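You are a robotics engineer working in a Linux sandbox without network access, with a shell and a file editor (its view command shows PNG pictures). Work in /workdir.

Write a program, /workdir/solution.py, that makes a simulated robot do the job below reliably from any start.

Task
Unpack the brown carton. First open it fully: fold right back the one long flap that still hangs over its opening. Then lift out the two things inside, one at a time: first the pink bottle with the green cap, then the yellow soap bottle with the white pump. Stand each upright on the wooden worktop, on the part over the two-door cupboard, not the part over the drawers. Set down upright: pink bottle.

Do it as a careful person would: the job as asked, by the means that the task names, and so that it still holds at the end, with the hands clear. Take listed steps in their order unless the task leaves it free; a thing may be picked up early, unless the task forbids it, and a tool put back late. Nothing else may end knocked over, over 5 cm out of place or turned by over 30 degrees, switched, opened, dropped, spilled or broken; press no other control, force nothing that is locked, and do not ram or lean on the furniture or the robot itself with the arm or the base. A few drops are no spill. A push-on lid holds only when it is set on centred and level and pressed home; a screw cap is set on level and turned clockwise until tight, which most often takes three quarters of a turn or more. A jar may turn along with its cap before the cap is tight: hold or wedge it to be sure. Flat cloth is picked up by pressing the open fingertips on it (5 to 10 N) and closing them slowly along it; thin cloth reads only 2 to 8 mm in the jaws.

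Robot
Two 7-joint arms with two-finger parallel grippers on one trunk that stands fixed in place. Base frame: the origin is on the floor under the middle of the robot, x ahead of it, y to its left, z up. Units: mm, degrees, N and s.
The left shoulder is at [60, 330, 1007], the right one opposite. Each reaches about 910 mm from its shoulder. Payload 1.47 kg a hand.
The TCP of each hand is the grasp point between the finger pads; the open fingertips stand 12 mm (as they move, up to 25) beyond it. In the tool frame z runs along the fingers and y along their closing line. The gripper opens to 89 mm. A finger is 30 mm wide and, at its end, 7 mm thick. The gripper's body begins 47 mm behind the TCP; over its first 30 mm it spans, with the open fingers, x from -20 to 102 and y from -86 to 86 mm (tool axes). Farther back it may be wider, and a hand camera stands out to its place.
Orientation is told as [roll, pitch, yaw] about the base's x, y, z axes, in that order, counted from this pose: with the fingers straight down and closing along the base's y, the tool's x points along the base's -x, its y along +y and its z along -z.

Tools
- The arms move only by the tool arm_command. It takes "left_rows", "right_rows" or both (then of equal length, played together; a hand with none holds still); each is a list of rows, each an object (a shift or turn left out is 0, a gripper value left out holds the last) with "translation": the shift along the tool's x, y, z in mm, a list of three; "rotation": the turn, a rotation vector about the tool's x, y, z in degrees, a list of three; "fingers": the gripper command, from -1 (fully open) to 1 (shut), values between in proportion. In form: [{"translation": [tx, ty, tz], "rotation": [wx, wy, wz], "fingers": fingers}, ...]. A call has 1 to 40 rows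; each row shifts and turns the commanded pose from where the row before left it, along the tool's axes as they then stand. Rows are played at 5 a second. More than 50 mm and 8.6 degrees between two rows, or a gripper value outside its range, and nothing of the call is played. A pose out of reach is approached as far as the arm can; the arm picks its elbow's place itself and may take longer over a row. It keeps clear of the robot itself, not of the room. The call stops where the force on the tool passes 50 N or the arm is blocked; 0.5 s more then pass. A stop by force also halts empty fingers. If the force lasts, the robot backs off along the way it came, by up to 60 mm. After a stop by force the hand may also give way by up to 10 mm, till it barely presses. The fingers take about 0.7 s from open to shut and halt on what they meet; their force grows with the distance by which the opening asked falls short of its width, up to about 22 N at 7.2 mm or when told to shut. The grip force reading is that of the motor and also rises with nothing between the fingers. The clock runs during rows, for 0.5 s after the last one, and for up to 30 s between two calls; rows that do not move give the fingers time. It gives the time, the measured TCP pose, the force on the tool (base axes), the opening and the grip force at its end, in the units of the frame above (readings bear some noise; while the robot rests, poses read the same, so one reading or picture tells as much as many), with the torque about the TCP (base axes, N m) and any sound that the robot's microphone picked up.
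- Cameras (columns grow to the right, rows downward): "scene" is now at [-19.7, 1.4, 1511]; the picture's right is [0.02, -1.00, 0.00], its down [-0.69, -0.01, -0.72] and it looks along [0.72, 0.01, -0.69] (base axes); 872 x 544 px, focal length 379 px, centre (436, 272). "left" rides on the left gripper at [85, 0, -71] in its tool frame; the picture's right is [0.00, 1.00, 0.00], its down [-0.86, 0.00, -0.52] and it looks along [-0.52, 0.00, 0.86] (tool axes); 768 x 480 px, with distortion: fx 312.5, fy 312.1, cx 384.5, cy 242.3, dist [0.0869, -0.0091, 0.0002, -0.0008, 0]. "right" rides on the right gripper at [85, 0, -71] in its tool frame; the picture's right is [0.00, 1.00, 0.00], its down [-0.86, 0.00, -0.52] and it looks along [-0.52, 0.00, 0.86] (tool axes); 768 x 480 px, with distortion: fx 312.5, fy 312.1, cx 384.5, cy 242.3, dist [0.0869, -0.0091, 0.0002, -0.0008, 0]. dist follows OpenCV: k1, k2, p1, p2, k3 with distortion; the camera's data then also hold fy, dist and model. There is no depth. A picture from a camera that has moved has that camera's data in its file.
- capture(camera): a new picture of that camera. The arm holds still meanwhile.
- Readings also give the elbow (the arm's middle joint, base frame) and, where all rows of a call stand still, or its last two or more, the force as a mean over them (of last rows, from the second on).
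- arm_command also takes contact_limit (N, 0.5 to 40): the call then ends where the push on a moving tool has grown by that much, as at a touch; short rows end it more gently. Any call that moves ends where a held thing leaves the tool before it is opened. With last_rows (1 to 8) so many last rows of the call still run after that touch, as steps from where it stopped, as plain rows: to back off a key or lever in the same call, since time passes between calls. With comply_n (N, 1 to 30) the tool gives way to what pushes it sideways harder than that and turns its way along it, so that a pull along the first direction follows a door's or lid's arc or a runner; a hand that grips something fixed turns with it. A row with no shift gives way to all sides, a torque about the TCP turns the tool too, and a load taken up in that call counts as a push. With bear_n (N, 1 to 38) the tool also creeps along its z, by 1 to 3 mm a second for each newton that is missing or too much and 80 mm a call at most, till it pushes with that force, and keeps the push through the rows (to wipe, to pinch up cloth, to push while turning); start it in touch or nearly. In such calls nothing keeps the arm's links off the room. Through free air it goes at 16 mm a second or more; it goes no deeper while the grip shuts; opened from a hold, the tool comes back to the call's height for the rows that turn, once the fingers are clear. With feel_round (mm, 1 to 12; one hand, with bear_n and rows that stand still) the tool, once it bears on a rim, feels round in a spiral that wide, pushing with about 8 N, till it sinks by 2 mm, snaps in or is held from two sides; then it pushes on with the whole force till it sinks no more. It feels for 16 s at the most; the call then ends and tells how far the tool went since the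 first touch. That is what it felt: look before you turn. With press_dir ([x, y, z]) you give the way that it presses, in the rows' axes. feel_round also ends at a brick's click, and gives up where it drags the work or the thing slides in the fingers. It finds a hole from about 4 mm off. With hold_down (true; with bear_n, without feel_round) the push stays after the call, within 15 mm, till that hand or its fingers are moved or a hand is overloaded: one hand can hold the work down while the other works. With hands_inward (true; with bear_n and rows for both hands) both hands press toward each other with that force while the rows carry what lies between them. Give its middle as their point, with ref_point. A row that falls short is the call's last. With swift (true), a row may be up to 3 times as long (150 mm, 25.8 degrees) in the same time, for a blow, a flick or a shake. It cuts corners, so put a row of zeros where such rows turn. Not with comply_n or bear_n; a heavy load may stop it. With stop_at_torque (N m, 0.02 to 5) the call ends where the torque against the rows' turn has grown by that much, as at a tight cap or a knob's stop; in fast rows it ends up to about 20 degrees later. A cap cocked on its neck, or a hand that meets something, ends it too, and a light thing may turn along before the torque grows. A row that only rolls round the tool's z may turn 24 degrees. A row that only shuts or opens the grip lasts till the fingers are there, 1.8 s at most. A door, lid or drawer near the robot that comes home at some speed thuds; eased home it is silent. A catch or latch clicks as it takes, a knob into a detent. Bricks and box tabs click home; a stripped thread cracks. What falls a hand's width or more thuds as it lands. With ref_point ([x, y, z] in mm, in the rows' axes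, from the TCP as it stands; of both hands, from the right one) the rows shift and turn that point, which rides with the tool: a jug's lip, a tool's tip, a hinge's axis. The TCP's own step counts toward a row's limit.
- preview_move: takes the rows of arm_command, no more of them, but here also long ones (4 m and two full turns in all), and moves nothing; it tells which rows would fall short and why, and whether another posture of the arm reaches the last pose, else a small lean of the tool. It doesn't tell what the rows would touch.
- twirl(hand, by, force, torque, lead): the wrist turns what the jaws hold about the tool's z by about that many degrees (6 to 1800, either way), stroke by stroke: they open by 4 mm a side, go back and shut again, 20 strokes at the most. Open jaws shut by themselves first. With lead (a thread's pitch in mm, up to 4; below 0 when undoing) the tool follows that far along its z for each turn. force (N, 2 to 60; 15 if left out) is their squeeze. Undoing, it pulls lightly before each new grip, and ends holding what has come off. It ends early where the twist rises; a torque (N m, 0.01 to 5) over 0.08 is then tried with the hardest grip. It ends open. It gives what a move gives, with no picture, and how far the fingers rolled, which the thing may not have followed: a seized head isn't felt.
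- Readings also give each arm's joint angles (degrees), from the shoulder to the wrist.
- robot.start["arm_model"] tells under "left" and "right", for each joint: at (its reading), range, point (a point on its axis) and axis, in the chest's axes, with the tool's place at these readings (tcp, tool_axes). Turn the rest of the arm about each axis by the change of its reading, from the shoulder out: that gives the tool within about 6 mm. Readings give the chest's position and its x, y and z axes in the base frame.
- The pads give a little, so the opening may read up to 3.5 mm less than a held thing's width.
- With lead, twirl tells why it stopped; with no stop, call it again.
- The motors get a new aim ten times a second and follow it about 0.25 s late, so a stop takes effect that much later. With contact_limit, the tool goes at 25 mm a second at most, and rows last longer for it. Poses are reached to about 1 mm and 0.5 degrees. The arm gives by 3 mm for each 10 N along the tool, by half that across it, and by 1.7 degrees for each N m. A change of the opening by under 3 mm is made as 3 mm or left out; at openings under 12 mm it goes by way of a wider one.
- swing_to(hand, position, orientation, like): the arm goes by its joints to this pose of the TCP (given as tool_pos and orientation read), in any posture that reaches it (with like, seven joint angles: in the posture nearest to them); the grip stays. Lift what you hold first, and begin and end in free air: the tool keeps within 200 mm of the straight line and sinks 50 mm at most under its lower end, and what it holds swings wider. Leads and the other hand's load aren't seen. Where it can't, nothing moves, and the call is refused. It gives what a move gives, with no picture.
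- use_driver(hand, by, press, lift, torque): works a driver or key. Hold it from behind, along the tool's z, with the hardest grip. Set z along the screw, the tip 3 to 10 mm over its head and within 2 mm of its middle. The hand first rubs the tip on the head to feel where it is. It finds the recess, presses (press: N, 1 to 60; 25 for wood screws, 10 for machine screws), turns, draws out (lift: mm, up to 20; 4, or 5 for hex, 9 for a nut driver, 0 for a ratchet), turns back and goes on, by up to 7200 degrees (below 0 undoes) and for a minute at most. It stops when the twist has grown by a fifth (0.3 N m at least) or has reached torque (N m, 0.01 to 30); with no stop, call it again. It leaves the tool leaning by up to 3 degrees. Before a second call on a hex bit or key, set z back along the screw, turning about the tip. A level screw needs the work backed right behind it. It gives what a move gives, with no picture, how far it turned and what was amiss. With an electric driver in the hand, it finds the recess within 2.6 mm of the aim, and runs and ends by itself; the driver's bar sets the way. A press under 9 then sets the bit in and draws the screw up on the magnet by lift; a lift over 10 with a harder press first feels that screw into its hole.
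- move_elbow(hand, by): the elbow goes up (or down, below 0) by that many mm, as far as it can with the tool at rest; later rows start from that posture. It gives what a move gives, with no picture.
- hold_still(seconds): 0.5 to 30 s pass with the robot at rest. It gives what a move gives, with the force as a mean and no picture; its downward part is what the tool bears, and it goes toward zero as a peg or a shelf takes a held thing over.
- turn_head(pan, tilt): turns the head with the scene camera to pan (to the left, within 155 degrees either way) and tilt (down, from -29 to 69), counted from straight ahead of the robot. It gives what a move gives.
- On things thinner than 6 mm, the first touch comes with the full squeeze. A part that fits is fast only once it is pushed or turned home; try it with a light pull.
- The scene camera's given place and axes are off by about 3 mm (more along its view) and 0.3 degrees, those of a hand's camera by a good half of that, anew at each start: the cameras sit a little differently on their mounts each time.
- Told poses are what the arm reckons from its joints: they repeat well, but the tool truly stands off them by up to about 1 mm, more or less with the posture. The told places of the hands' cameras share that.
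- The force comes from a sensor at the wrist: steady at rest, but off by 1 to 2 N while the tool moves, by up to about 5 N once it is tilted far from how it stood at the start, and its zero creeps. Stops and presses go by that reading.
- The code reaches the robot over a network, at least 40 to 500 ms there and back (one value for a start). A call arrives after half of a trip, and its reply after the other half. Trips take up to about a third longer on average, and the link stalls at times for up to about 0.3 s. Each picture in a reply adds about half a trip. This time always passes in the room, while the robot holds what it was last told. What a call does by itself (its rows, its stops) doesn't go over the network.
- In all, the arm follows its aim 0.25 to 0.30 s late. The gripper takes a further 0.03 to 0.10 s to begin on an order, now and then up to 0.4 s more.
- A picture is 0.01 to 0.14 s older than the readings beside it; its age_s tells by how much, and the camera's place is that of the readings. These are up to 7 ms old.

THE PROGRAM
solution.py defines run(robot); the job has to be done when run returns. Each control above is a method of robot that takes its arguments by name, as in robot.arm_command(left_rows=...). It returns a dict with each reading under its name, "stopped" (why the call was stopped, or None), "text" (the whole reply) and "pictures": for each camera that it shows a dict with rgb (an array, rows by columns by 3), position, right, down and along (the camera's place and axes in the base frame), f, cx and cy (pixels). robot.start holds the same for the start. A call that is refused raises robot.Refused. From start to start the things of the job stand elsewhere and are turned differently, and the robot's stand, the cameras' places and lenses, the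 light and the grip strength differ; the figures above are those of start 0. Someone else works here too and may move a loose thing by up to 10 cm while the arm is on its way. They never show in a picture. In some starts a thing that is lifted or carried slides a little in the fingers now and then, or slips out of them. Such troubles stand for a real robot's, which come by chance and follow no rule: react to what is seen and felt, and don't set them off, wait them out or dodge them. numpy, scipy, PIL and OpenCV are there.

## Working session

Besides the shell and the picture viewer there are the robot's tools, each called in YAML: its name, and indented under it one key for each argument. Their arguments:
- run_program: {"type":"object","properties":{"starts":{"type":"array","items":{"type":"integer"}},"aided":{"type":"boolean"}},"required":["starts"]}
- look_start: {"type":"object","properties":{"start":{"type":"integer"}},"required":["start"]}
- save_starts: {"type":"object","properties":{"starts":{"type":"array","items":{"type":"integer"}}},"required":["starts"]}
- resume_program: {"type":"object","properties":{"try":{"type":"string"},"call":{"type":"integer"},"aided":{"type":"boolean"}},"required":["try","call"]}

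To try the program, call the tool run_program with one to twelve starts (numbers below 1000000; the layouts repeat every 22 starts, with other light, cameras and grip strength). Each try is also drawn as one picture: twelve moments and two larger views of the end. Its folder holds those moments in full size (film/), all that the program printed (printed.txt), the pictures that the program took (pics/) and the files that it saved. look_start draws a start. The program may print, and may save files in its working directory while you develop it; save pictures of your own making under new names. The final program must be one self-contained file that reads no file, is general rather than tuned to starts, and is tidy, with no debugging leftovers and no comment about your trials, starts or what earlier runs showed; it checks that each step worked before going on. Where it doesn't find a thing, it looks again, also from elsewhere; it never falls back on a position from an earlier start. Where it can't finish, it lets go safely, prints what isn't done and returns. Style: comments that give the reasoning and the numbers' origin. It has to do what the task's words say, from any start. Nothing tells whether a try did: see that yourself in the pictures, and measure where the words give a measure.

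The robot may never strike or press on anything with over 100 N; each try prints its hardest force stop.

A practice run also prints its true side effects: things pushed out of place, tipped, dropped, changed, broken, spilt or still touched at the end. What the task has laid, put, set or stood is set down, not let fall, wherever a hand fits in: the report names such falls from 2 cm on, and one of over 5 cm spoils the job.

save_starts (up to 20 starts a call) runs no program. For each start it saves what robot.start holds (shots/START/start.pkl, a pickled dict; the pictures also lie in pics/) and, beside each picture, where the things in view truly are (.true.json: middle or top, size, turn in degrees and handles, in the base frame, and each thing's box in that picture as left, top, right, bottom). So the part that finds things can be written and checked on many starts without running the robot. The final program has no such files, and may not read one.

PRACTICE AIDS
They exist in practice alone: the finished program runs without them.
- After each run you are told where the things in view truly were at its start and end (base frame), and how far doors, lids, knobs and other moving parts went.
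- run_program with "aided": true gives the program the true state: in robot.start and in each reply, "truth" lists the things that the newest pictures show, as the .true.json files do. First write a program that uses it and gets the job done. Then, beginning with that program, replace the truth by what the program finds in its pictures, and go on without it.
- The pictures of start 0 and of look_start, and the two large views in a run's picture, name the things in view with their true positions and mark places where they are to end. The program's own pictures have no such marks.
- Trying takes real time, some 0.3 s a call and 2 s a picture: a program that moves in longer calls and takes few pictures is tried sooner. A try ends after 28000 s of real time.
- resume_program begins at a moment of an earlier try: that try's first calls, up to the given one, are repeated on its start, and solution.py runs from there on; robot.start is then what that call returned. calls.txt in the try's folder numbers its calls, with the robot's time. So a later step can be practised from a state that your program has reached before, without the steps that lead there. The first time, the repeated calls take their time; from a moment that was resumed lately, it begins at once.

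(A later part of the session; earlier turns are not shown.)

View /workdir/viz/s0.png

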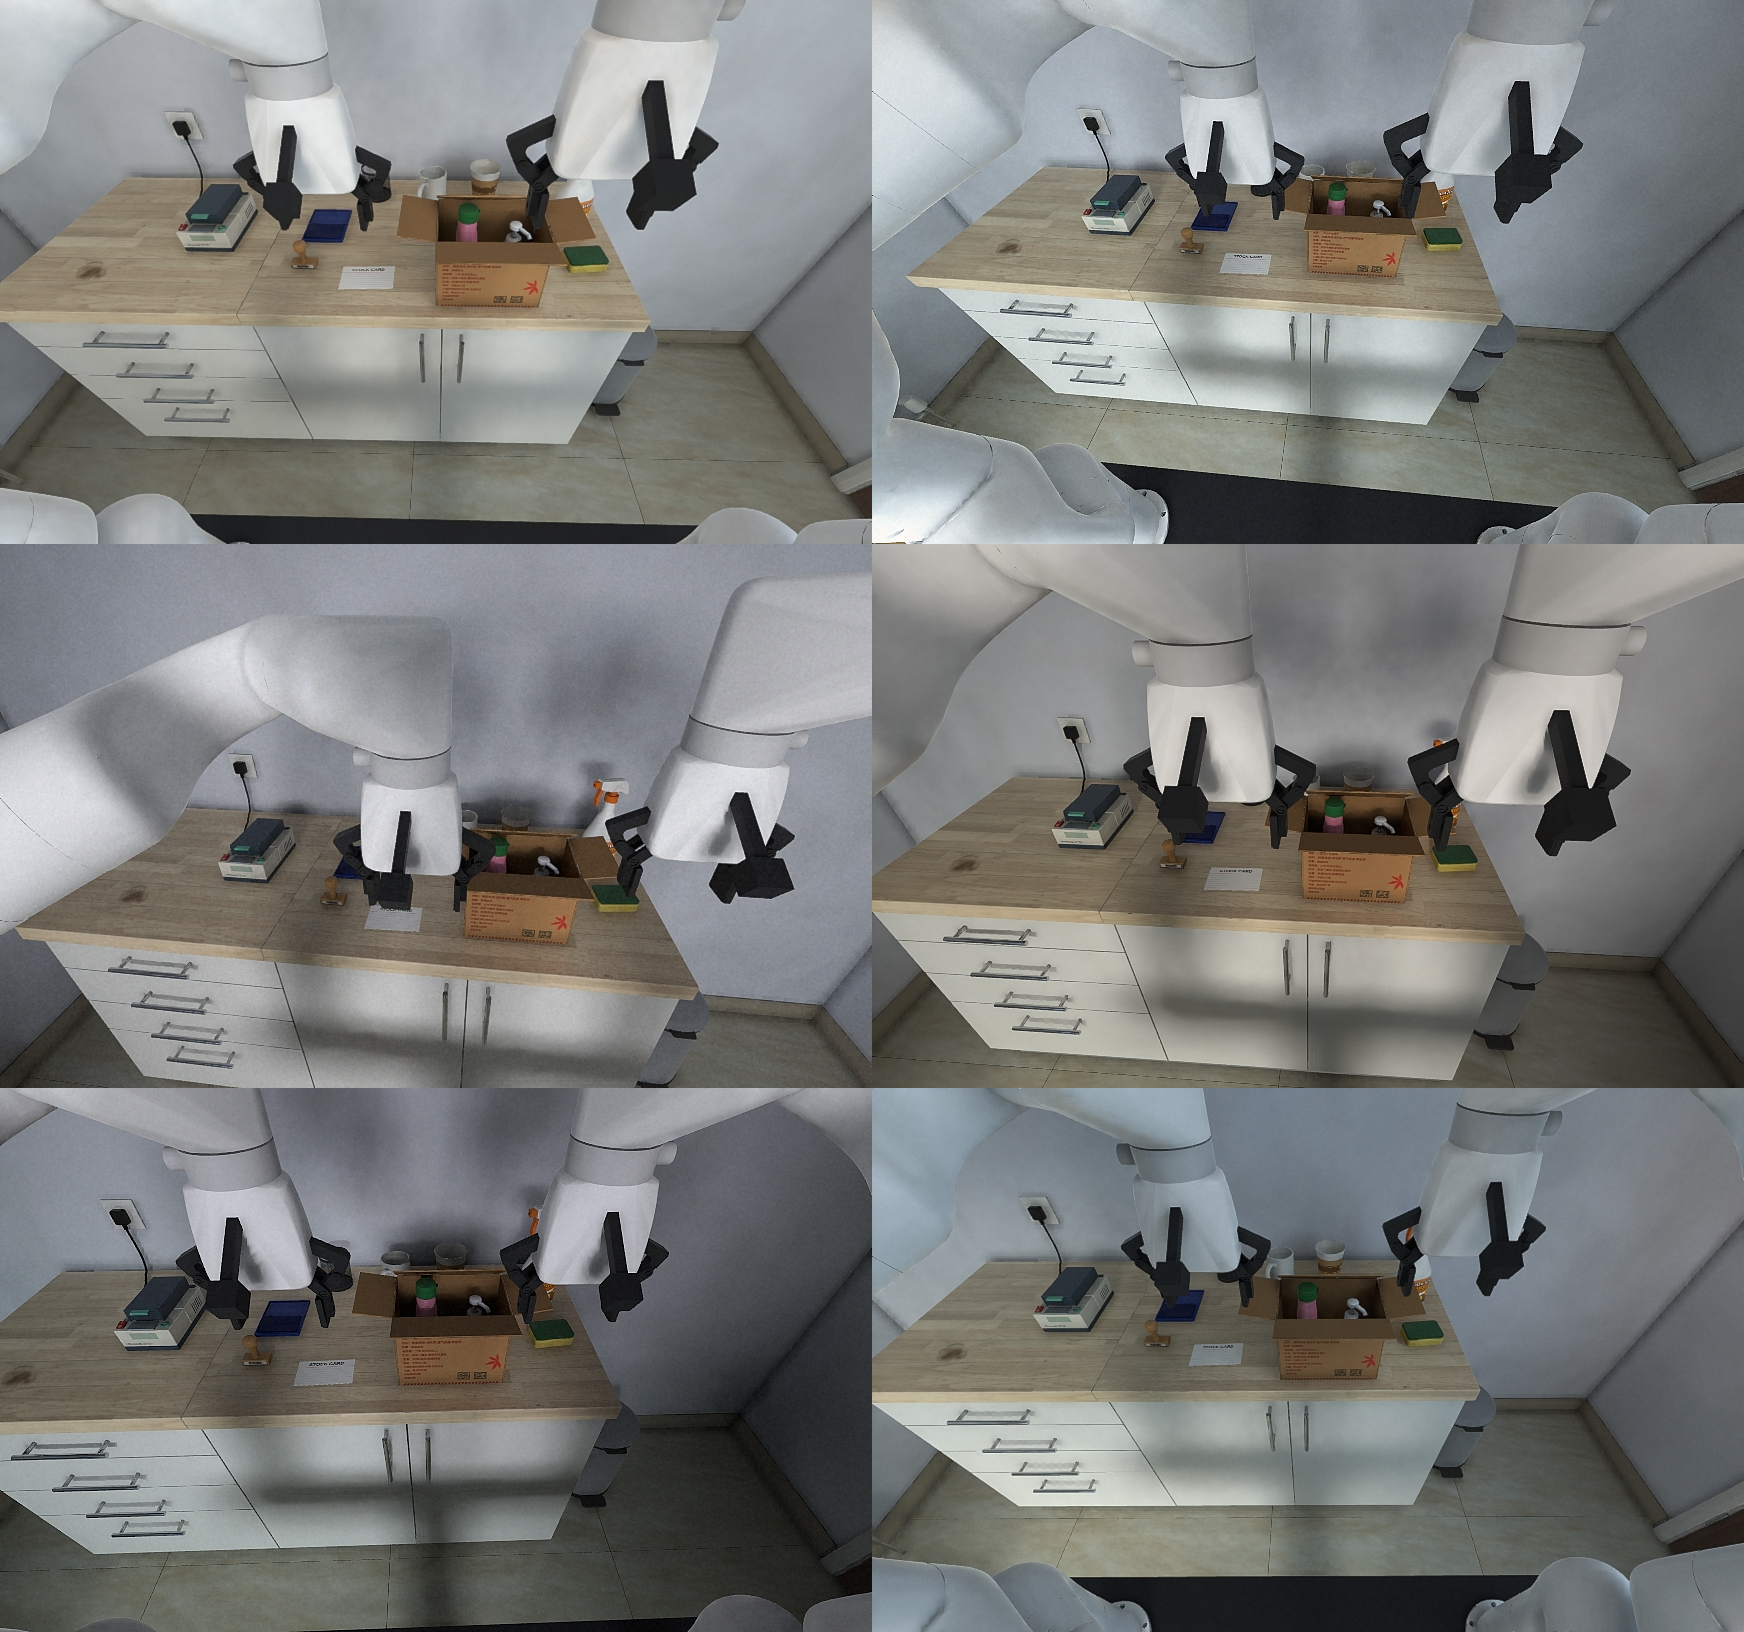

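```bash
cd /workdir; cat > dev/summ.py <<'E'
import json,pickle,numpy as np
names={}
for i in range(40):
    T={}
    for c in ('scene','left','right'):
        for t in json.load(open(f'shots/{i}/pics/000_{c}.true.json'))['things']: T.setdefault(t['name'],t); names.setdefault((t['name'],tuple(t.keys())),t)
    s=pickle.load(open(f'shots/{i}/start.pkl','rb'))
    o=[]
    for n,t in sorted(T.items()):
        if 'outer' in n: o.append((n[:5],t['pivot'],t['axis'][0],t['now']))
        elif 'size' in t: o.append((n[:5],t.get('centre',t.get('top')),t['yaw']))
    print(i,str(o).replace('.0',''))
for k,t in names.items(): print(t)
E
python3 dev/summ.py
```

```text
0 [('condi', [618, -50, 972], 0), ('hand ', [618, -150, 945], 0), ('left ', [541, -100, 1054], 0, 170), ('right', [694, -100, 1054], 0, 35)]
1 [('condi', [687, 0, 972], 0), ('hand ', [687, -100, 945], 0), ('left ', [610, -50, 1054], 0, 170), ('right', [763, -50, 1054], 0, 35)]
2 [('condi', [667, -50, 972], 0), ('hand ', [667, -150, 945], 0), ('left ', [590, -100, 1054], 0, 170), ('right', [743, -100, 1054], 0, 35)]
3 [('condi', [701, 0, 972], 0), ('hand ', [701, -100, 945], 0), ('left ', [624, -50, 1054], 0, 170), ('right', [777, -50, 1054], 0, 35)]
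4 [('condi', [660, 0, 972], 0), ('hand ', [660, -100, 945], 0), ('left ', [583, -50, 1054], 0, 170), ('print', [660, -50, 961], 0), ('right', [736, -50, 1054], 0, 35)]
5 [('condi', [618, 0, 972], 0), ('hand ', [618, -100, 945], 0), ('left ', [541, -50, 1054], 0, 170), ('print', [618, -50, 961], 0), ('right', [694, -50, 1054], 0, 35)]
6 [('condi', [603, 0, 972], 0), ('hand ', [603, -100, 945], 0), ('left ', [526, -50, 1054], 0, 170), ('print', [603, -50, 961], 0), ('right', [679, -50, 1054], 0, 35)]
7 [('condi', [686, 50, 972], 0), ('hand ', [686, -50, 945], 0), ('left ', [609, 0, 1054], 0, 170), ('right', [762, 0, 1054], 0, 35)]
8 [('condi', [730, 71, 972], 0), ('hand ', [730, -29, 945], 0), ('left ', [653, 21, 1054], 0, 170), ('right', [806, 21, 1054], 0, 35)]
9 [('condi', [730, 79, 972], 0), ('hand ', [730, -21, 945], 0), ('left ', [653, 29, 1054], 0, 170), ('right', [806, 29, 1054], 0, 35)]
10 [('condi', [604, 0, 972], 0), ('hand ', [604, -100, 945], 0), ('left ', [527, -50, 1054], 0, 170), ('print', [604, -50, 961], 0), ('right', [680, -50, 1054], 0, 35)]
11 [('condi', [602, -50, 972], 0), ('hand ', [602, -150, 945], 0), ('left ', [525, -100, 1054], 0, 170), ('print', [602, -100, 961], 0), ('right', [678, -100, 1054], 0, 35)]
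12 [('condi', [730, -31, 972], 0), ('hand ', [730, -131, 945], 0), ('left ', [653, -81, 1054], 0, 170), ('right', [806, -81, 1054], 0, 35), ('suppl', [798, 50, 870], -90)]
13 [('condi', [730, 70, 972], 0), ('hand ', [730, -30, 945], 0), ('left ', [653, 20, 1054], 0, 170), ('right', [806, 20, 1054], 0, 35)]
14 [('condi', [689, 0, 972], 0), ('hand ', [689, -100, 945], 0), ('left ', [612, -50, 1054], 0, 170), ('right', [765, -50, 1054], 0, 35)]
15 [('condi', [608, 0, 972], 0), ('hand ', [608, -100, 945], 0), ('left ', [531, -50, 1054], 0, 170), ('right', [684, -50, 1054], 0, 35)]
16 [('condi', [632, 50, 972], 0), ('hand ', [632, -50, 945], 0), ('left ', [555, 0, 1054], 0, 170), ('print', [632, 0, 961], 0), ('right', [708, 0, 1054], 0, 35)]
17 [('condi', [697, -50, 972], 0), ('hand ', [697, -150, 945], 0), ('left ', [620, -100, 1054], 0, 170), ('right', [773, -100, 1054], 0, 35)]
18 [('condi', [730, -51, 972], 0), ('hand ', [730, -151, 945], 0), ('left ', [653, -101, 1054], 0, 170), ('right', [806, -101, 1054], 0, 35), ('suppl', [798, 50, 870], -90)]
19 [('condi', [630, 0, 972], 0), ('hand ', [630, -100, 945], 0), ('left ', [553, -50, 1054], 0, 170), ('right', [706, -50, 1054], 0, 35)]
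20 [('condi', [666, 0, 972], 0), ('hand ', [666, -100, 945], 0), ('left ', [589, -50, 1054], 0, 170), ('print', [666, -50, 961], 0), ('right', [742, -50, 1054], 0, 35)]
21 [('condi', [759, 0, 972], 0), ('hand ', [759, -100, 945], 0), ('left ', [682, -50, 1054], 0, 170), ('right', [835, -50, 1054], 0, 35)]
22 [('condi', [618, -50, 972], 0), ('hand ', [618, -150, 945], 0), ('left ', [541, -100, 1054], 0, 170), ('print', [618, -100, 961], 0), ('right', [694, -100, 1054], 0, 35)]
23 [('condi', [687, 0, 972], 0), ('hand ', [687, -100, 945], 0), ('left ', [610, -50, 1054], 0, 170), ('right', [763, -50, 1054], 0, 35)]
24 [('condi', [667, -50, 972], 0), ('hand ', [667, -150, 945], 0), ('left ', [590, -100, 1054], 0, 170), ('right', [743, -100, 1054], 0, 35)]
25 [('condi', [701, 0, 972], 0), ('hand ', [701, -100, 945], 0), ('left ', [624, -50, 1054], 0, 170), ('right', [777, -50, 1054], 0, 35)]
26 [('condi', [660, 0, 972], 0), ('hand ', [660, -100, 945], 0), ('left ', [583, -50, 1054], 0, 170), ('right', [736, -50, 1054], 0, 35)]
27 [('condi', [618, 0, 972], 0), ('hand ', [618, -100, 945], 0), ('left ', [541, -50, 1054], 0, 170), ('right', [694, -50, 1054], 0, 35)]
28 [('condi', [603, 0, 972], 0), ('hand ', [603, -100, 945], 0), ('left ', [526, -50, 1054], 0, 170), ('right', [679, -50, 1054], 0, 35)]
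29 [('condi', [686, 50, 972], 0), ('hand ', [686, -50, 945], 0), ('left ', [609, 0, 1054], 0, 170), ('right', [762, 0, 1054], 0, 35)]
30 [('condi', [730, 71, 972], 0), ('hand ', [730, -29, 945], 0), ('left ', [653, 21, 1054], 0, 170), ('right', [806, 21, 1054], 0, 35)]
31 [('condi', [730, 79, 972], 0), ('hand ', [730, -21, 945], 0), ('left ', [653, 29, 1054], 0, 170), ('right', [806, 29, 1054], 0, 35)]
32 [('condi', [604, 0, 972], 0), ('hand ', [604, -100, 945], 0), ('left ', [527, -50, 1054], 0, 170), ('print', [604, -50, 961], 0), ('right', [680, -50, 1054], 0, 35)]
33 [('condi', [602, -50, 972], 0), ('hand ', [602, -150, 945], 0), ('left ', [525, -100, 1054], 0, 170), ('print', [602, -100, 961], 0), ('right', [678, -100, 1054], 0, 35)]
34 [('condi', [730, -31, 972], 0), ('hand ', [730, -131, 945], 0), ('left ', [653, -81, 1054], 0, 170), ('right', [806, -81, 1054], 0, 35), ('suppl', [798, 50, 870], -90)]
35 [('condi', [730, 70, 972], 0), ('hand ', [730, -30, 945], 0), ('left ', [653, 20, 1054], 0, 170), ('right', [806, 20, 1054], 0, 35)]
36 [('condi', [689, 0, 972], 0), ('hand ', [689, -100, 945], 0), ('left ', [612, -50, 1054], 0, 170), ('right', [765, -50, 1054], 0, 35)]
37 [('condi', [608, 0, 972], 0), ('hand ', [608, -100, 945], 0), ('left ', [531, -50, 1054], 0, 170), ('right', [684, -50, 1054], 0, 35)]
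38 [('condi', [632, 50, 972], 0), ('hand ', [632, -50, 945], 0), ('left ', [555, 0, 1054], 0, 170), ('right', [708, 0, 1054], 0, 35)]
39 [('condi', [697, -50, 972], 0), ('hand ', [697, -150, 945], 0), ('left ', [620, -100, 1054], 0, 170), ('right', [773, -100, 1054], 0, 35)]
{'name': 'right outer carton flap', 'centre': [664.0, -100.0, 1076.0], 'handles': [[635.0, -100.0, 1096.0]], 'moves': 'turns', 'axis': [0.0, 1.0, 0.0], 'pivot': [694.0, -100.0, 1054.0], 'now': 35.0, 'shut_open': [0.0, 170.0], 'box': [437, 195, 552, 199]}
{'name': 'conditioner bottle', 'centre': [618.0, -50.0, 972.0], 'size': [76.0, 44.0, 195.0], 'yaw': 0.0, 'tilt': 0, 'foot_top_z': [875.0, 1070.0], 'box': [456, 214, 478, 242]}
{'name': 'hand soap bottle', 'centre': [618.0, -150.0, 945.0], 'size': [92.0, 62.0, 140.0], 'yaw': 0.0, 'tilt': 0, 'foot_top_z': [875.0, 1015.0], 'box': [504, 232, 521, 243]}
{'name': 'left outer carton flap', 'centre': [504.0, -100.0, 1060.0], 'handles': [[470.0, -100.0, 1067.0]], 'moves': 'turns', 'axis': [0.0, -1.0, 0.0], 'pivot': [541.0, -100.0, 1054.0], 'now': 170.0, 'shut_open': [0.0, 170.0], 'box': [435, 242, 567, 266]}
{'name': 'rear inner carton flap', 'centre': [618.0, 51.0, 1056.0], 'handles': [[618.0, 86.0, 1062.0]], 'moves': 'turns', 'axis': [-1.0, 0.0, 0.0], 'pivot': [618.0, 14.0, 1050.0], 'now': 170.0, 'shut_open': [0.0, 170.0], 'box': [397, 195, 437, 243]}
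{'name': 'conditioner bottle flip lid', 'centre': [618.0, -50.0, 1075.0], 'handles': [[618.0, -73.0, 1071.0]], 'moves': 'turns', 'axis': [-1.0, 0.0, 0.0], 'pivot': [618.0, -30.0, 1071.0], 'now': -0.0, 'shut_open': [0.0, 150.0], 'box': [458, 203, 481, 219]}
{'name': 'soap pump', 'centre': [612.0, -154.0, 1033.0], 'handles': [[618.0, -150.0, 1043.0]], 'moves': 'slides', 'axis': [0.0, 0.0, -1.0], 'now': -0.0, 'shut_open': [0.0, 13.0], 'box': [510, 221, 531, 240]}
{'name': 'front inner carton flap', 'centre': [618.0, -251.0, 1056.0], 'handles': [[618.0, -286.0, 1062.0]], 'moves': 'turns', 'axis': [1.0, 0.0, 0.0], 'pivot': [618.0, -214.0, 1050.0], 'now': 170.0, 'shut_open': [0.0, 170.0], 'box': [546, 197, 597, 244]}
{'name': 'conditioner bottle', 'centre': [618.0, -50.0, 972.0], 'size': [76.0, 44.0, 195.0], 'yaw': 0.0, 'tilt': 0, 'foot_top_z': [875.0, 1070.0]}
{'name': 'conditioner bottle flip lid', 'centre': [618.0, -50.0, 1075.0], 'handles': [[618.0, -73.0, 1071.0]], 'moves': 'turns', 'axis': [-1.0, 0.0, 0.0], 'pivot': [618.0, -30.0, 1071.0], 'now': -0.0, 'shut_open': [0.0, 150.0]}
{'name': 'hand soap bottle', 'centre': [687.0, -100.0, 945.0], 'size': [92.0, 62.0, 140.0], 'yaw': 0.0, 'tilt': 0, 'foot_top_z': [875.0, 1015.0]}
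{'name': 'soap pump', 'centre': [681.0, -104.0, 1033.0], 'handles': [[687.0, -100.0, 1043.0]], 'moves': 'slides', 'axis': [0.0, 0.0, -1.0], 'now': -0.0, 'shut_open': [0.0, 13.0]}
{'name': 'printed carton', 'centre': [660.0, -50.0, 961.0], 'size': [153.0, 228.0, 182.0], 'yaw': 0.0, 'tilt': 0, 'foot_top_z': [870.0, 1052.0], 'box': [393, 185, 513, 297]}
{'name': 'supply cupboard worktop', 'top': [798.0, 50.0, 870.0], 'size': [892.0, 560.0], 'yaw': -90.0}
```

View /workdir/viz/s1.png

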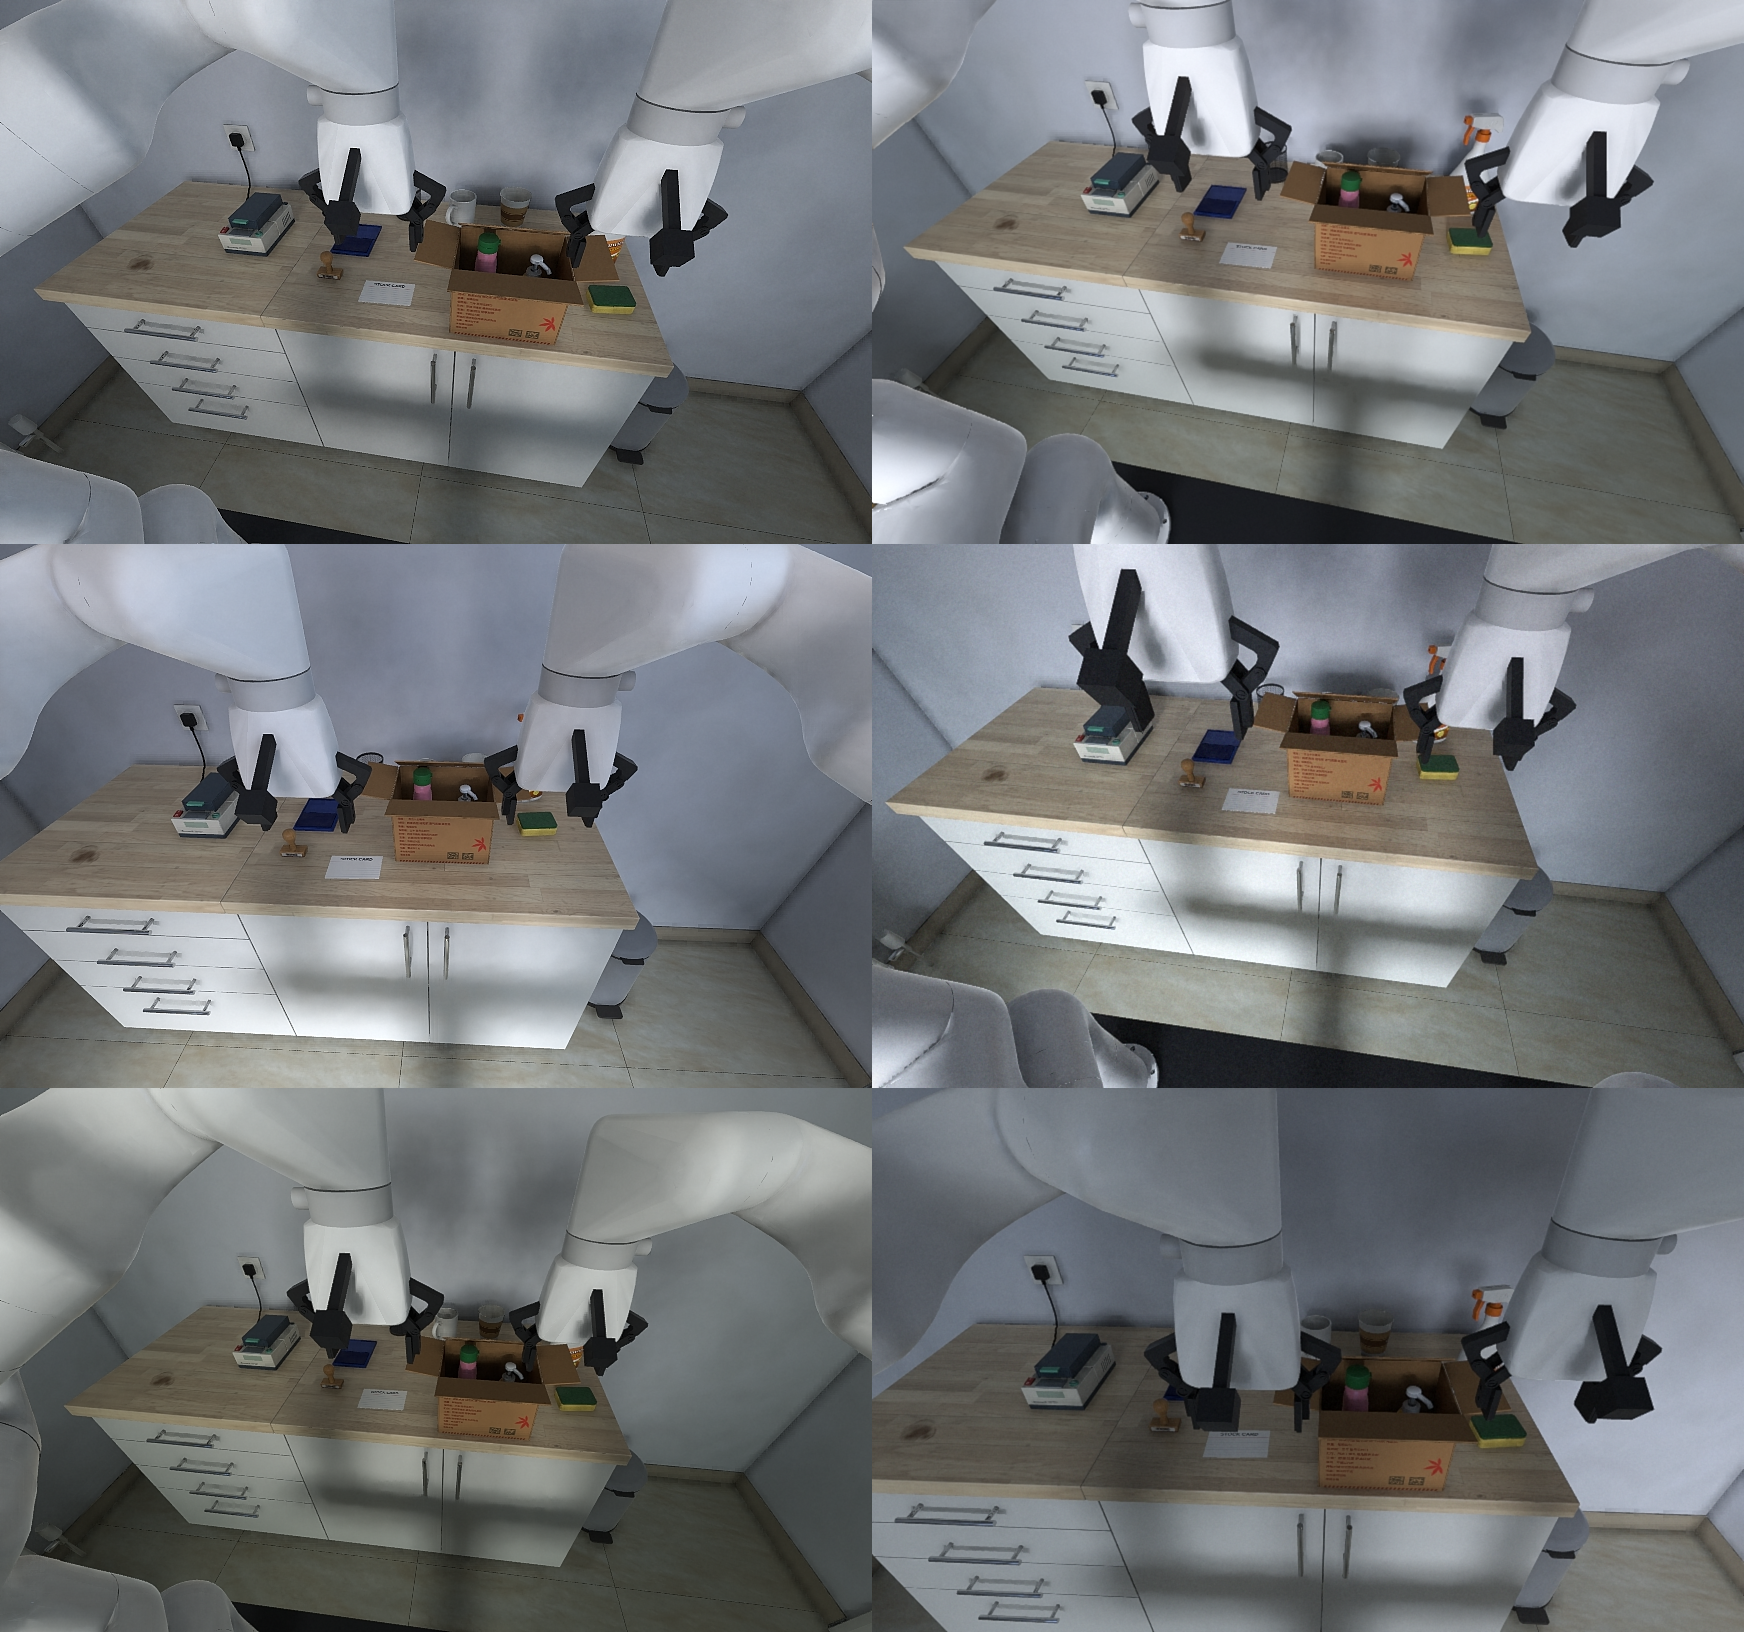

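View /workdir/viz/s2.png

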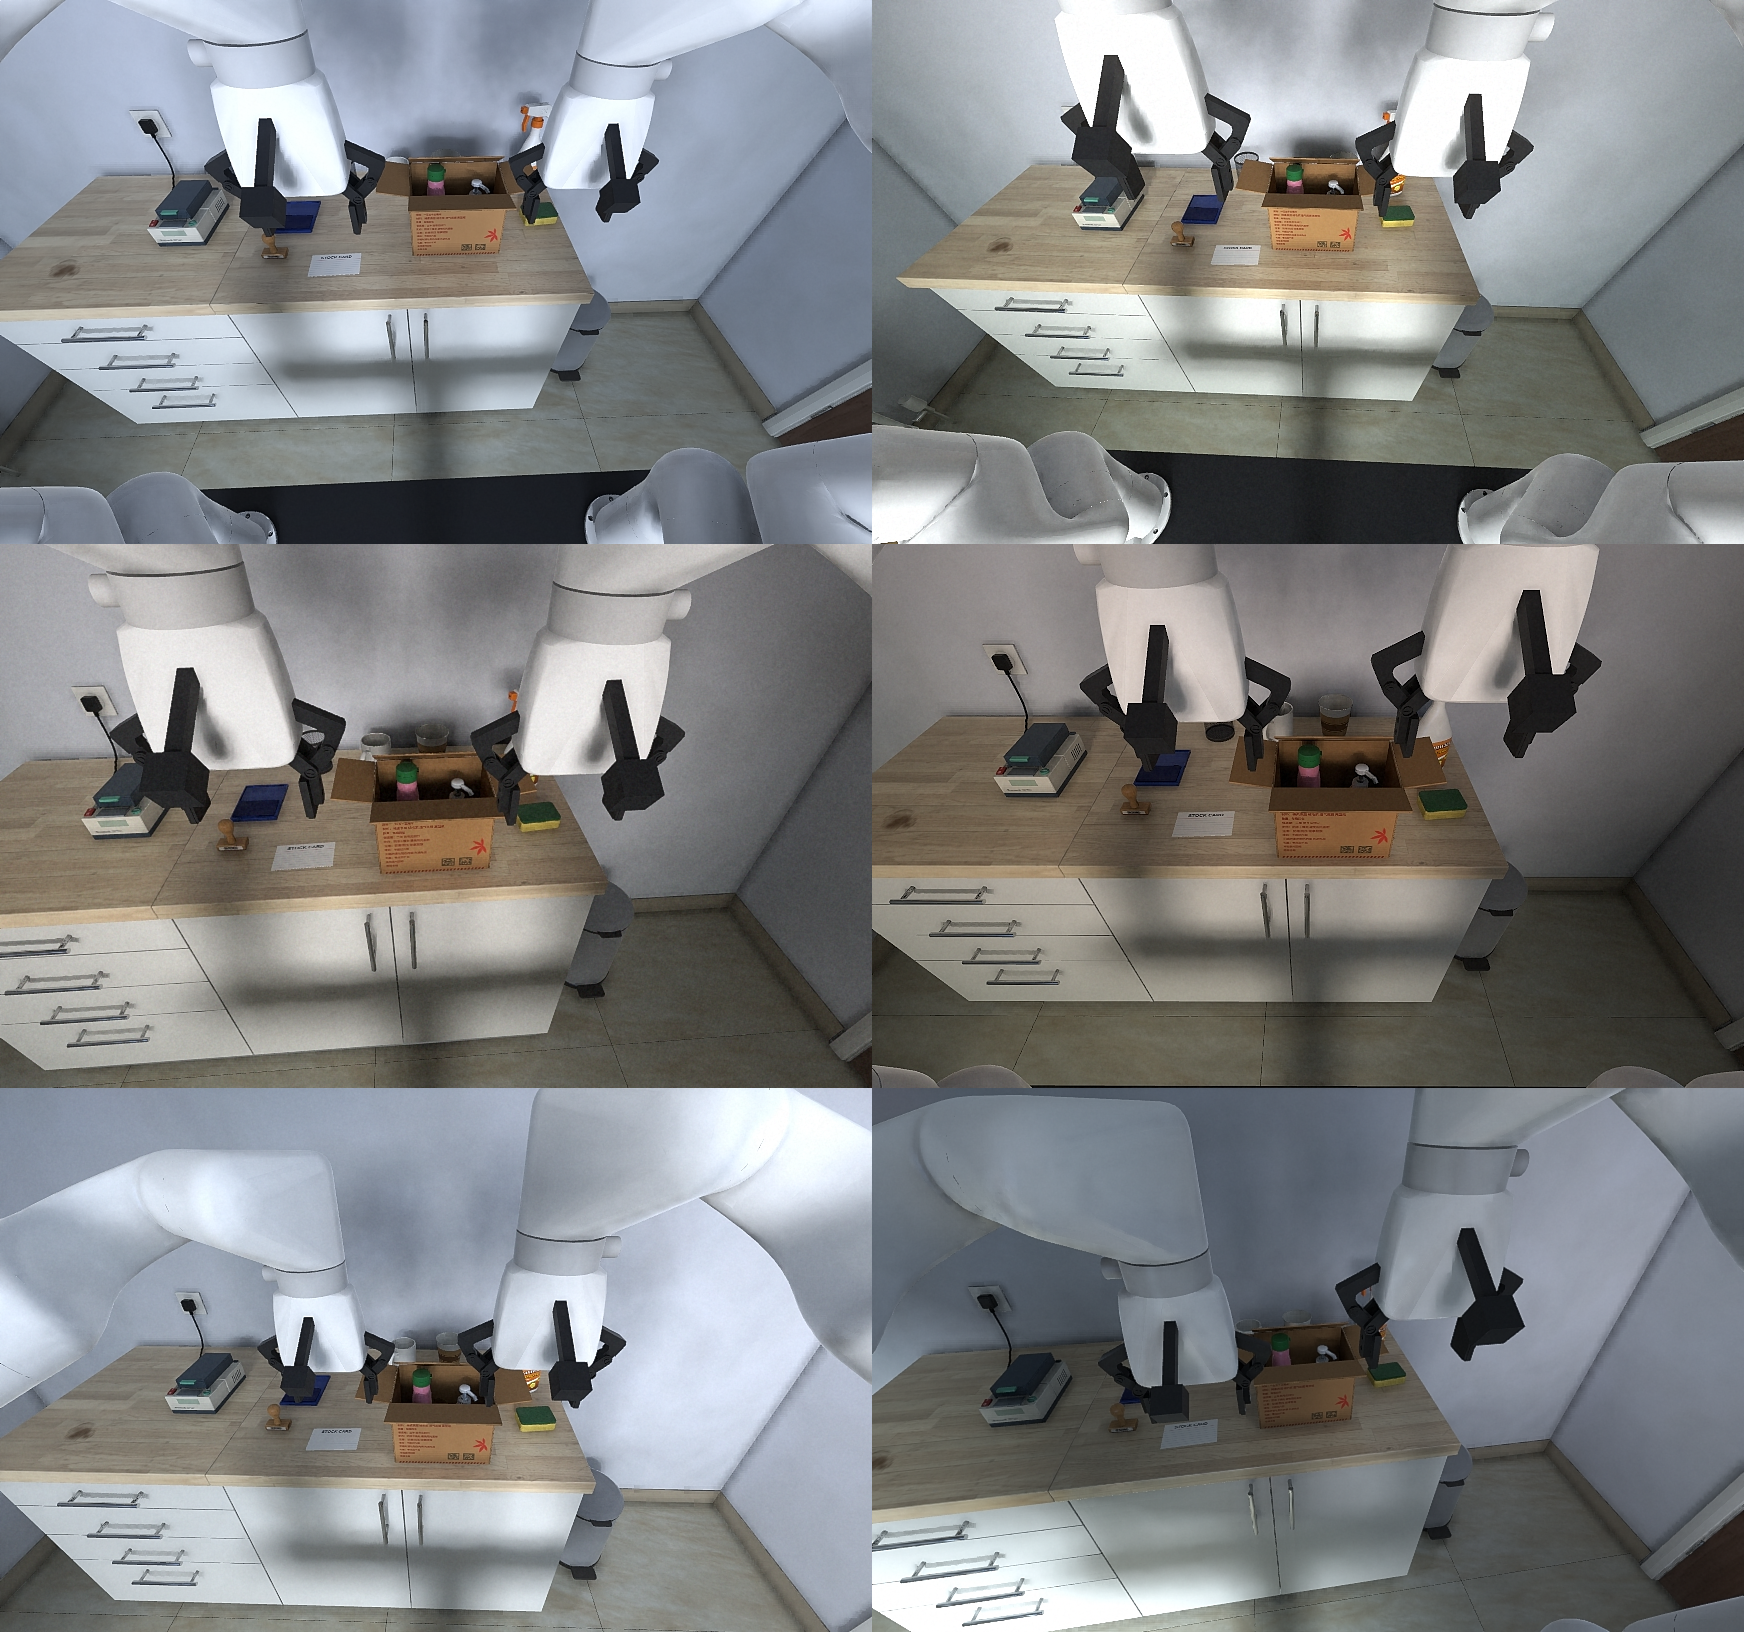

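View /workdir/viz/s3.png

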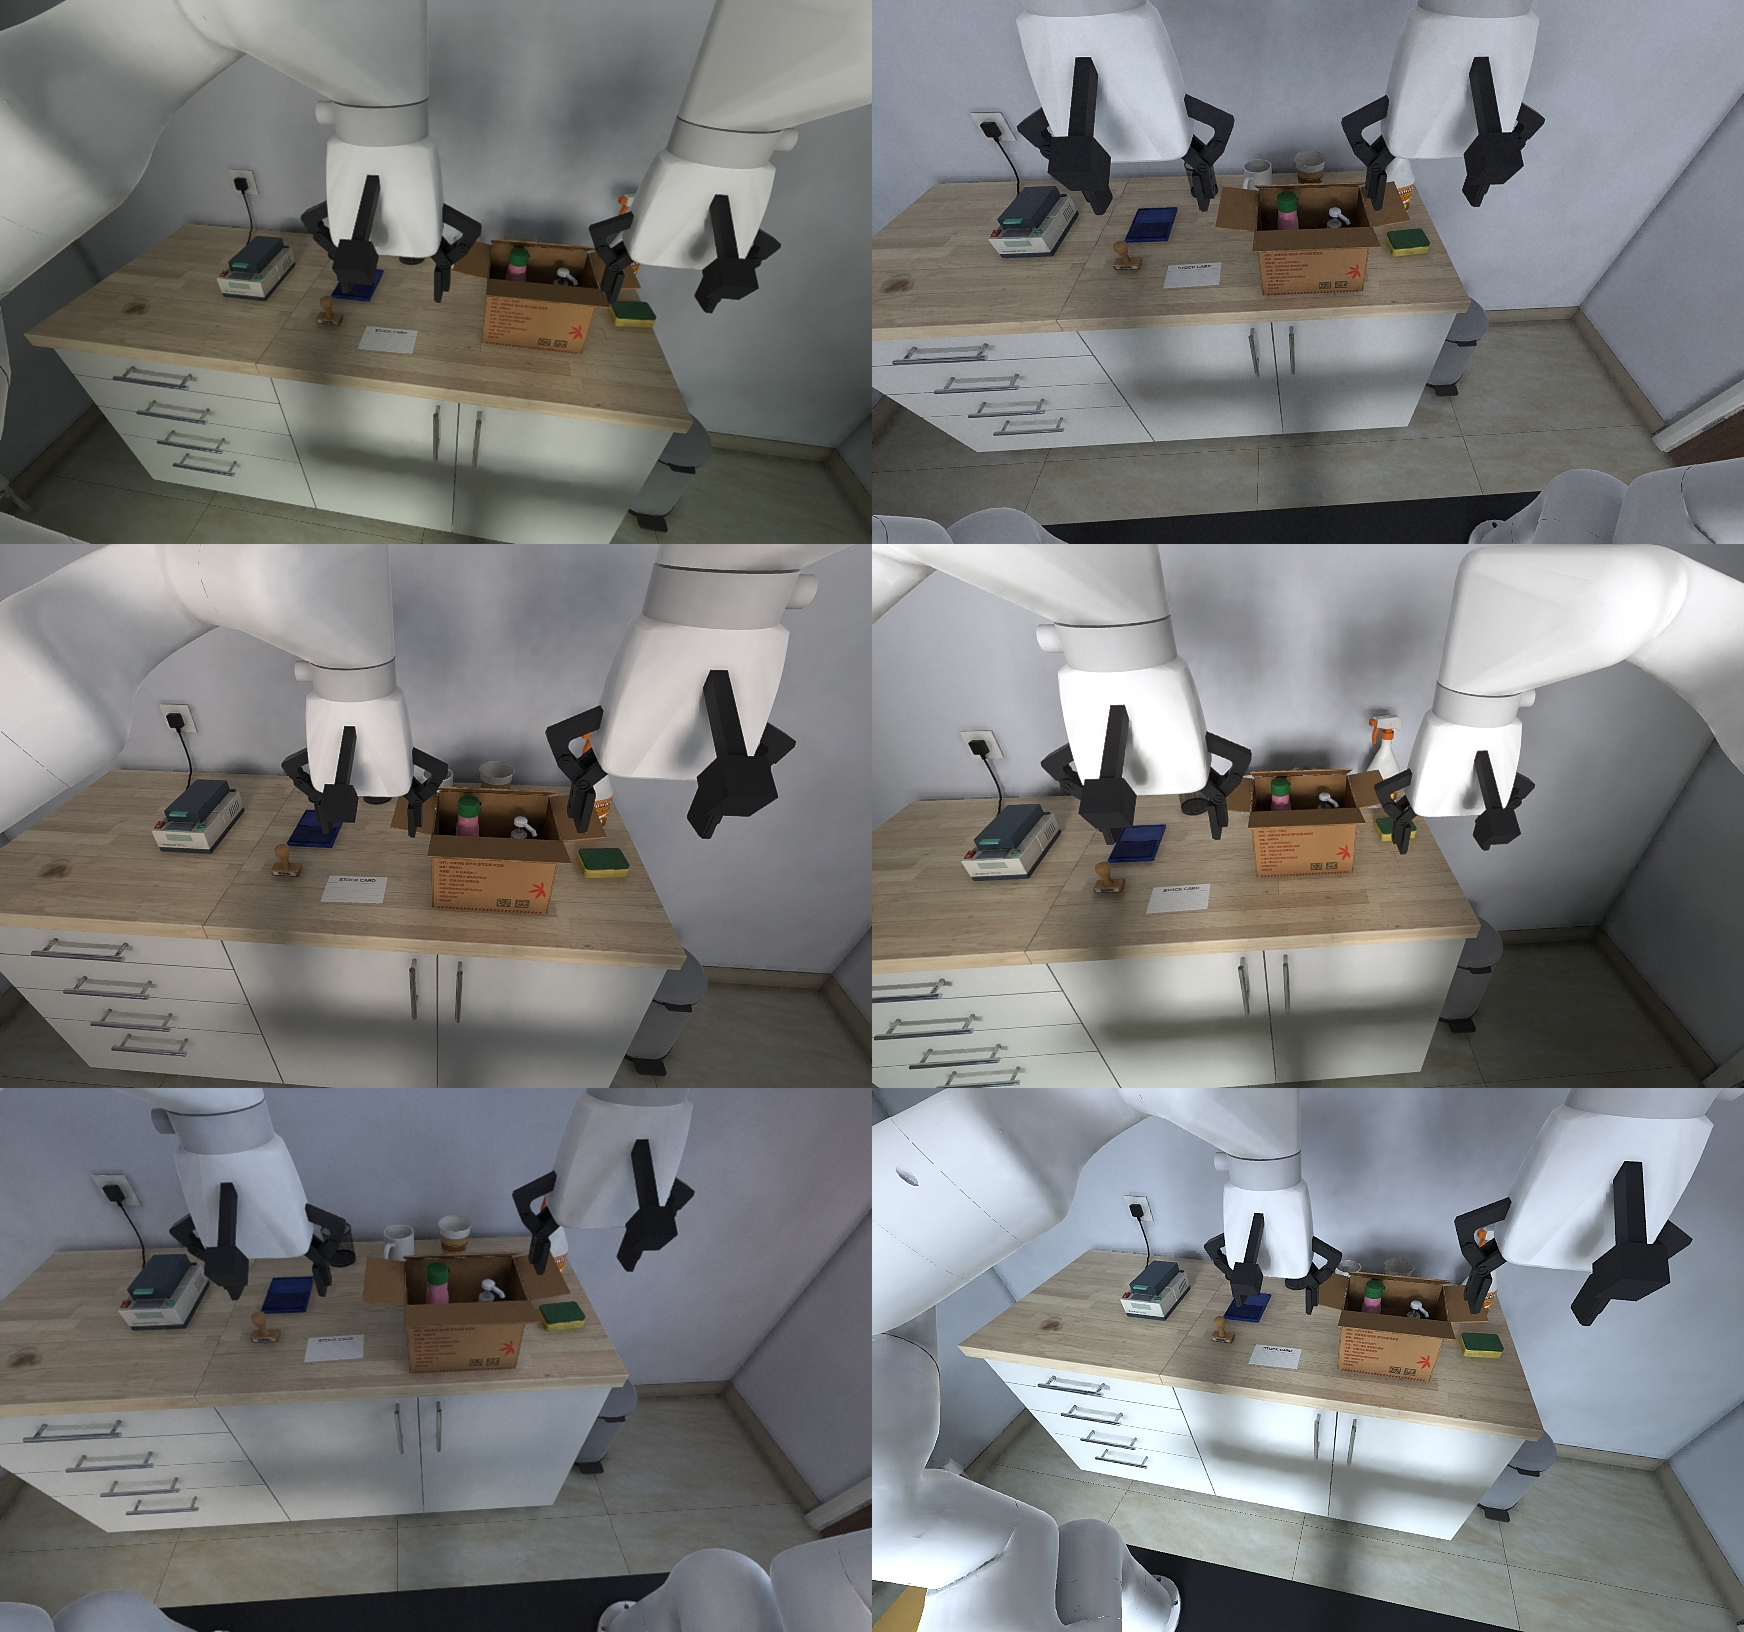

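```bash
cd /workdir; cat > dev/kin.py <<'E'
import numpy as np,pickle
from scipy.spatial.transform import Rotation as Rot
from scipy.optimize import least_squares
S=pickle.load(open('/workdir/shots/0/start.pkl','rb'))
def fk(hand,q,full=False):
    m=S['arm_model'][hand];R=np.eye(3);t=np.array([0,0,1007.]);pts=[];ax=[]
    for a,p,q0,qi in zip(m['axis'],m['point'],m['at'],q):
        a=np.array(a);a/=np.linalg.norm(a);p=np.array(p)
        pts.append(R@p+t);ax.append(R@a)
        r=Rot.from_rotvec(a*np.radians(qi-q0)).as_matrix()
        t=t+R@(p-r@p);R=R@r
    P=R@np.array(m['tcp'])+t;T=R@np.array(m['tool_axes']).T
    return (P,T,np.array(pts),np.array(ax)) if full else (P,T)
if __name__=='__main__':
    np.set_printoptions(precision=2,suppress=True)
    for h in('left','right'):
        P,T,pts,ax=fk(h,np.zeros(7),True);print(P,T,pts,ax,sep='\n')
    for q4 in range(0,60,5):
        P,T,pts,ax=fk('right',[0,0,0,q4,0,0,0],True);print(q4,np.linalg.norm(pts[4]-pts[0]))
E
python3 dev/kin.py
```

```text
[ -40.97  329.99 1889.24]
[[-1. -0. -0.]
 [ 0. -1.  0.]
 [-0.  0.  1.]]
[[  60.    330.   1007.  ]
 [  60.    330.   1007.  ]
 [  60.01  329.97 1299.97]
 [ 112.55  330.   1300.04]
 [  35.1   330.04 1642.49]
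 [  35.1   330.04 1642.49]
 [ -40.96  330.03 1739.44]]
[[ 0.  0. -1.]
 [ 0.  1.  0.]
 [ 0. -0. -1.]
 [ 0.  1.  0.]
 [ 0. -0. -1.]
 [ 0.  1. -0.]
 [ 0. -0. -1.]]
[ -40.94 -330.04 1889.32]
[[-1. -0. -0.]
 [ 0. -1.  0.]
 [-0.  0.  1.]]
[[  60.   -330.   1007.  ]
 [  60.   -330.   1007.  ]
 [  60.   -329.99 1300.03]
 [ 112.48 -329.97 1300.04]
 [  34.96 -330.   1642.53]
 [  34.96 -330.   1642.53]
 [ -41.   -329.98 1739.52]]
[[ 0.  0.  1.]
 [-0.  1.  0.]
 [-0. -0.  1.]
 [ 0.  1. -0.]
 [-0.  0.  1.]
 [-0.  1. -0.]
 [-0.  0.  1.]]
0 636.0254828426905
5 641.0055691928856
10 644.7741664966625
15 647.3239491360887
20 648.6499626958293
25 648.7496312594401
30 647.622761227698
35 645.2715416062546
40 641.7005407586868
45 636.9166996696125
50 630.9293218136837
55 623.7500597830359
```

```bash
cd /workdir; cat > dev/lib0.py <<'E'
import numpy as np
from scipy.spatial.transform import Rotation as Rot
np.set_printoptions(precision=1,suppress=True)
R0=np.diag([-1.,1,-1])
def frame(heading,tilt,spin=0):
    h,t=np.radians([heading,tilt])
    z=np.array([np.sin(t)*np.cos(h),np.sin(t)*np.sin(h),-np.cos(t)])
    x=np.array([np.cos(t)*np.cos(h),np.cos(t)*np.sin(h),np.sin(t)])
    return np.column_stack([x,np.cross(z,x),z])@Rot.from_euler('z',spin,degrees=True).as_matrix()
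class Bot:
    def __init__(s,robot):
        s.r=robot;s.last=dict(robot.start);s.truth={};s.take(robot.start)
    def take(s,rep):
        s.last.update(rep)
        for t in (rep.get('truth') or []): s.truth[t['name']]=t
        return rep
    def pose(s,h):
        return np.array(s.last[h+'_tool_pos'],float),Rot.from_euler('xyz',s.last[h+'_orientation'],degrees=True).as_matrix()@R0
    def rows(s,h,way,step=40,turn=8,fingers=None):
        p,R=s.pose(h);rows=[]
        for q,Q in way:
            q=np.array(q,float);Q=R if Q is None else Q
            w=Rot.from_matrix(R.T@Q).as_rotvec(degrees=True)
            n=max(1,int(np.ceil(max(np.linalg.norm(q-p)/step,np.linalg.norm(w)/turn))))
            for i in range(n):
                row={'translation':(R.T@(q-p)/n).tolist(),'rotation':(w/n).tolist()}
                if fingers is not None: row['fingers']=fingers
                rows.append(row);R=R@Rot.from_rotvec(w/n,degrees=True).as_matrix()
            p=q
        return rows
    def go(s,h,way,step=40,turn=8,fingers=None,tag='',**kw):
        rows=s.rows(h,way,step,turn,fingers)
        for i in range(0,len(rows),40):
            rep=s.take(s.r.arm_command(**{h+'_rows':rows[i:i+40]},**kw))
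            if rep['stopped']:break
        s.show(h,rep,tag,way[-1][0]);return rep
    def show(s,h,rep,tag='',aim=None):
        print(tag,h,'t',rep['time_s'],'p',rep[h+'_tool_pos'],'err',None if aim is None else np.array(rep[h+'_tool_pos'])-aim,'o',rep[h+'_orientation'],'F',rep[h+'_force'],'M',rep[h+'_moment'],'op',rep[h+'_opening'],rep[h+'_gripper_force'],'q',rep[h+'_joint angles'],'stop',rep['stopped'],list(rep.get('pictures',{})))
    def grip(s,h,f,n=1):
        rep=s.take(s.r.arm_command(**{h+'_rows':[{'fingers':f}]*n}));s.show(h,rep,'grip');return rep
    def roll(s,h,a):
        n=int(np.ceil(abs(a)/23))
        rep=s.take(s.r.arm_command(**{h+'_rows':[{'rotation':[0,0,a/n]}]*n}));s.show(h,rep,'roll');return rep
    def cap(s,c):
        return s.take(s.r.capture(camera=c))
E
cat dev/lib0.py > solution.py; cat >> solution.py <<'E'
def run(robot):
    b=Bot(robot)
    print(robot.start['truth'][:2])
    c=np.array(b.truth['conditioner bottle']['centre'])+[0,-50,0];cx,cy=c[:2]
    rep=b.go('left',[([330,400,1250],None)]);print(rep['text']);print(rep.keys())
    b.go('right',[([350,-330,1250],None)])
    b.roll('left',-180);b.roll('right',180)
    rep=b.cap('scene');print(rep['text'])
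    R=frame(20,45)
    b.go('right',[([cx-40,cy,1220],R)])
    b.cap('right');b.cap('scene')
    b.go('left',[([cx-130,cy+260,1230],frame(-90,100))])
    b.cap('left')
    b.grip('right',1)
    b.cap('left')
    b.go('left',[([400,400,1250],frame(0,45))])
    hx=cx+76.5;hz=1054
    def P(a,r): 
        a=np.radians(a);return np.array([hx-r*np.cos(a),cy-40,hz+r*np.sin(a)])
    b.go('right',[([cx-40,cy-40,1120],R)])
    b.go('right',[([cx-25,cy-40,1085],R)],step=15)
    b.cap('right')
    b.go('right',[(P(22,60),R)],step=10)
    for a in (40,60,80,100,120,135,150):
        b.go('right',[(P(a,60),R)],step=8,tag=str(a))
        b.cap('scene');print({k[:11]:(t.get('now'),t.get('pivot')) for k,t in b.truth.items() if 'outer' in k})
    b.cap('right')
    b.go('right',[(P(150,60)+[-20,0,100],R)],step=15)
    b.cap('scene');print({k[:11]:(t.get('now'),t.get('pivot')) for k,t in b.truth.items() if 'outer' in k})
    b.go('right',[([cx,cy,1150],R)],fingers=-1)
    b.cap('right');print({k[:11]:(t.get('now'),t.get('pivot')) for k,t in b.truth.items() if 'outer' in k})
E
```

```text
(no output)
```

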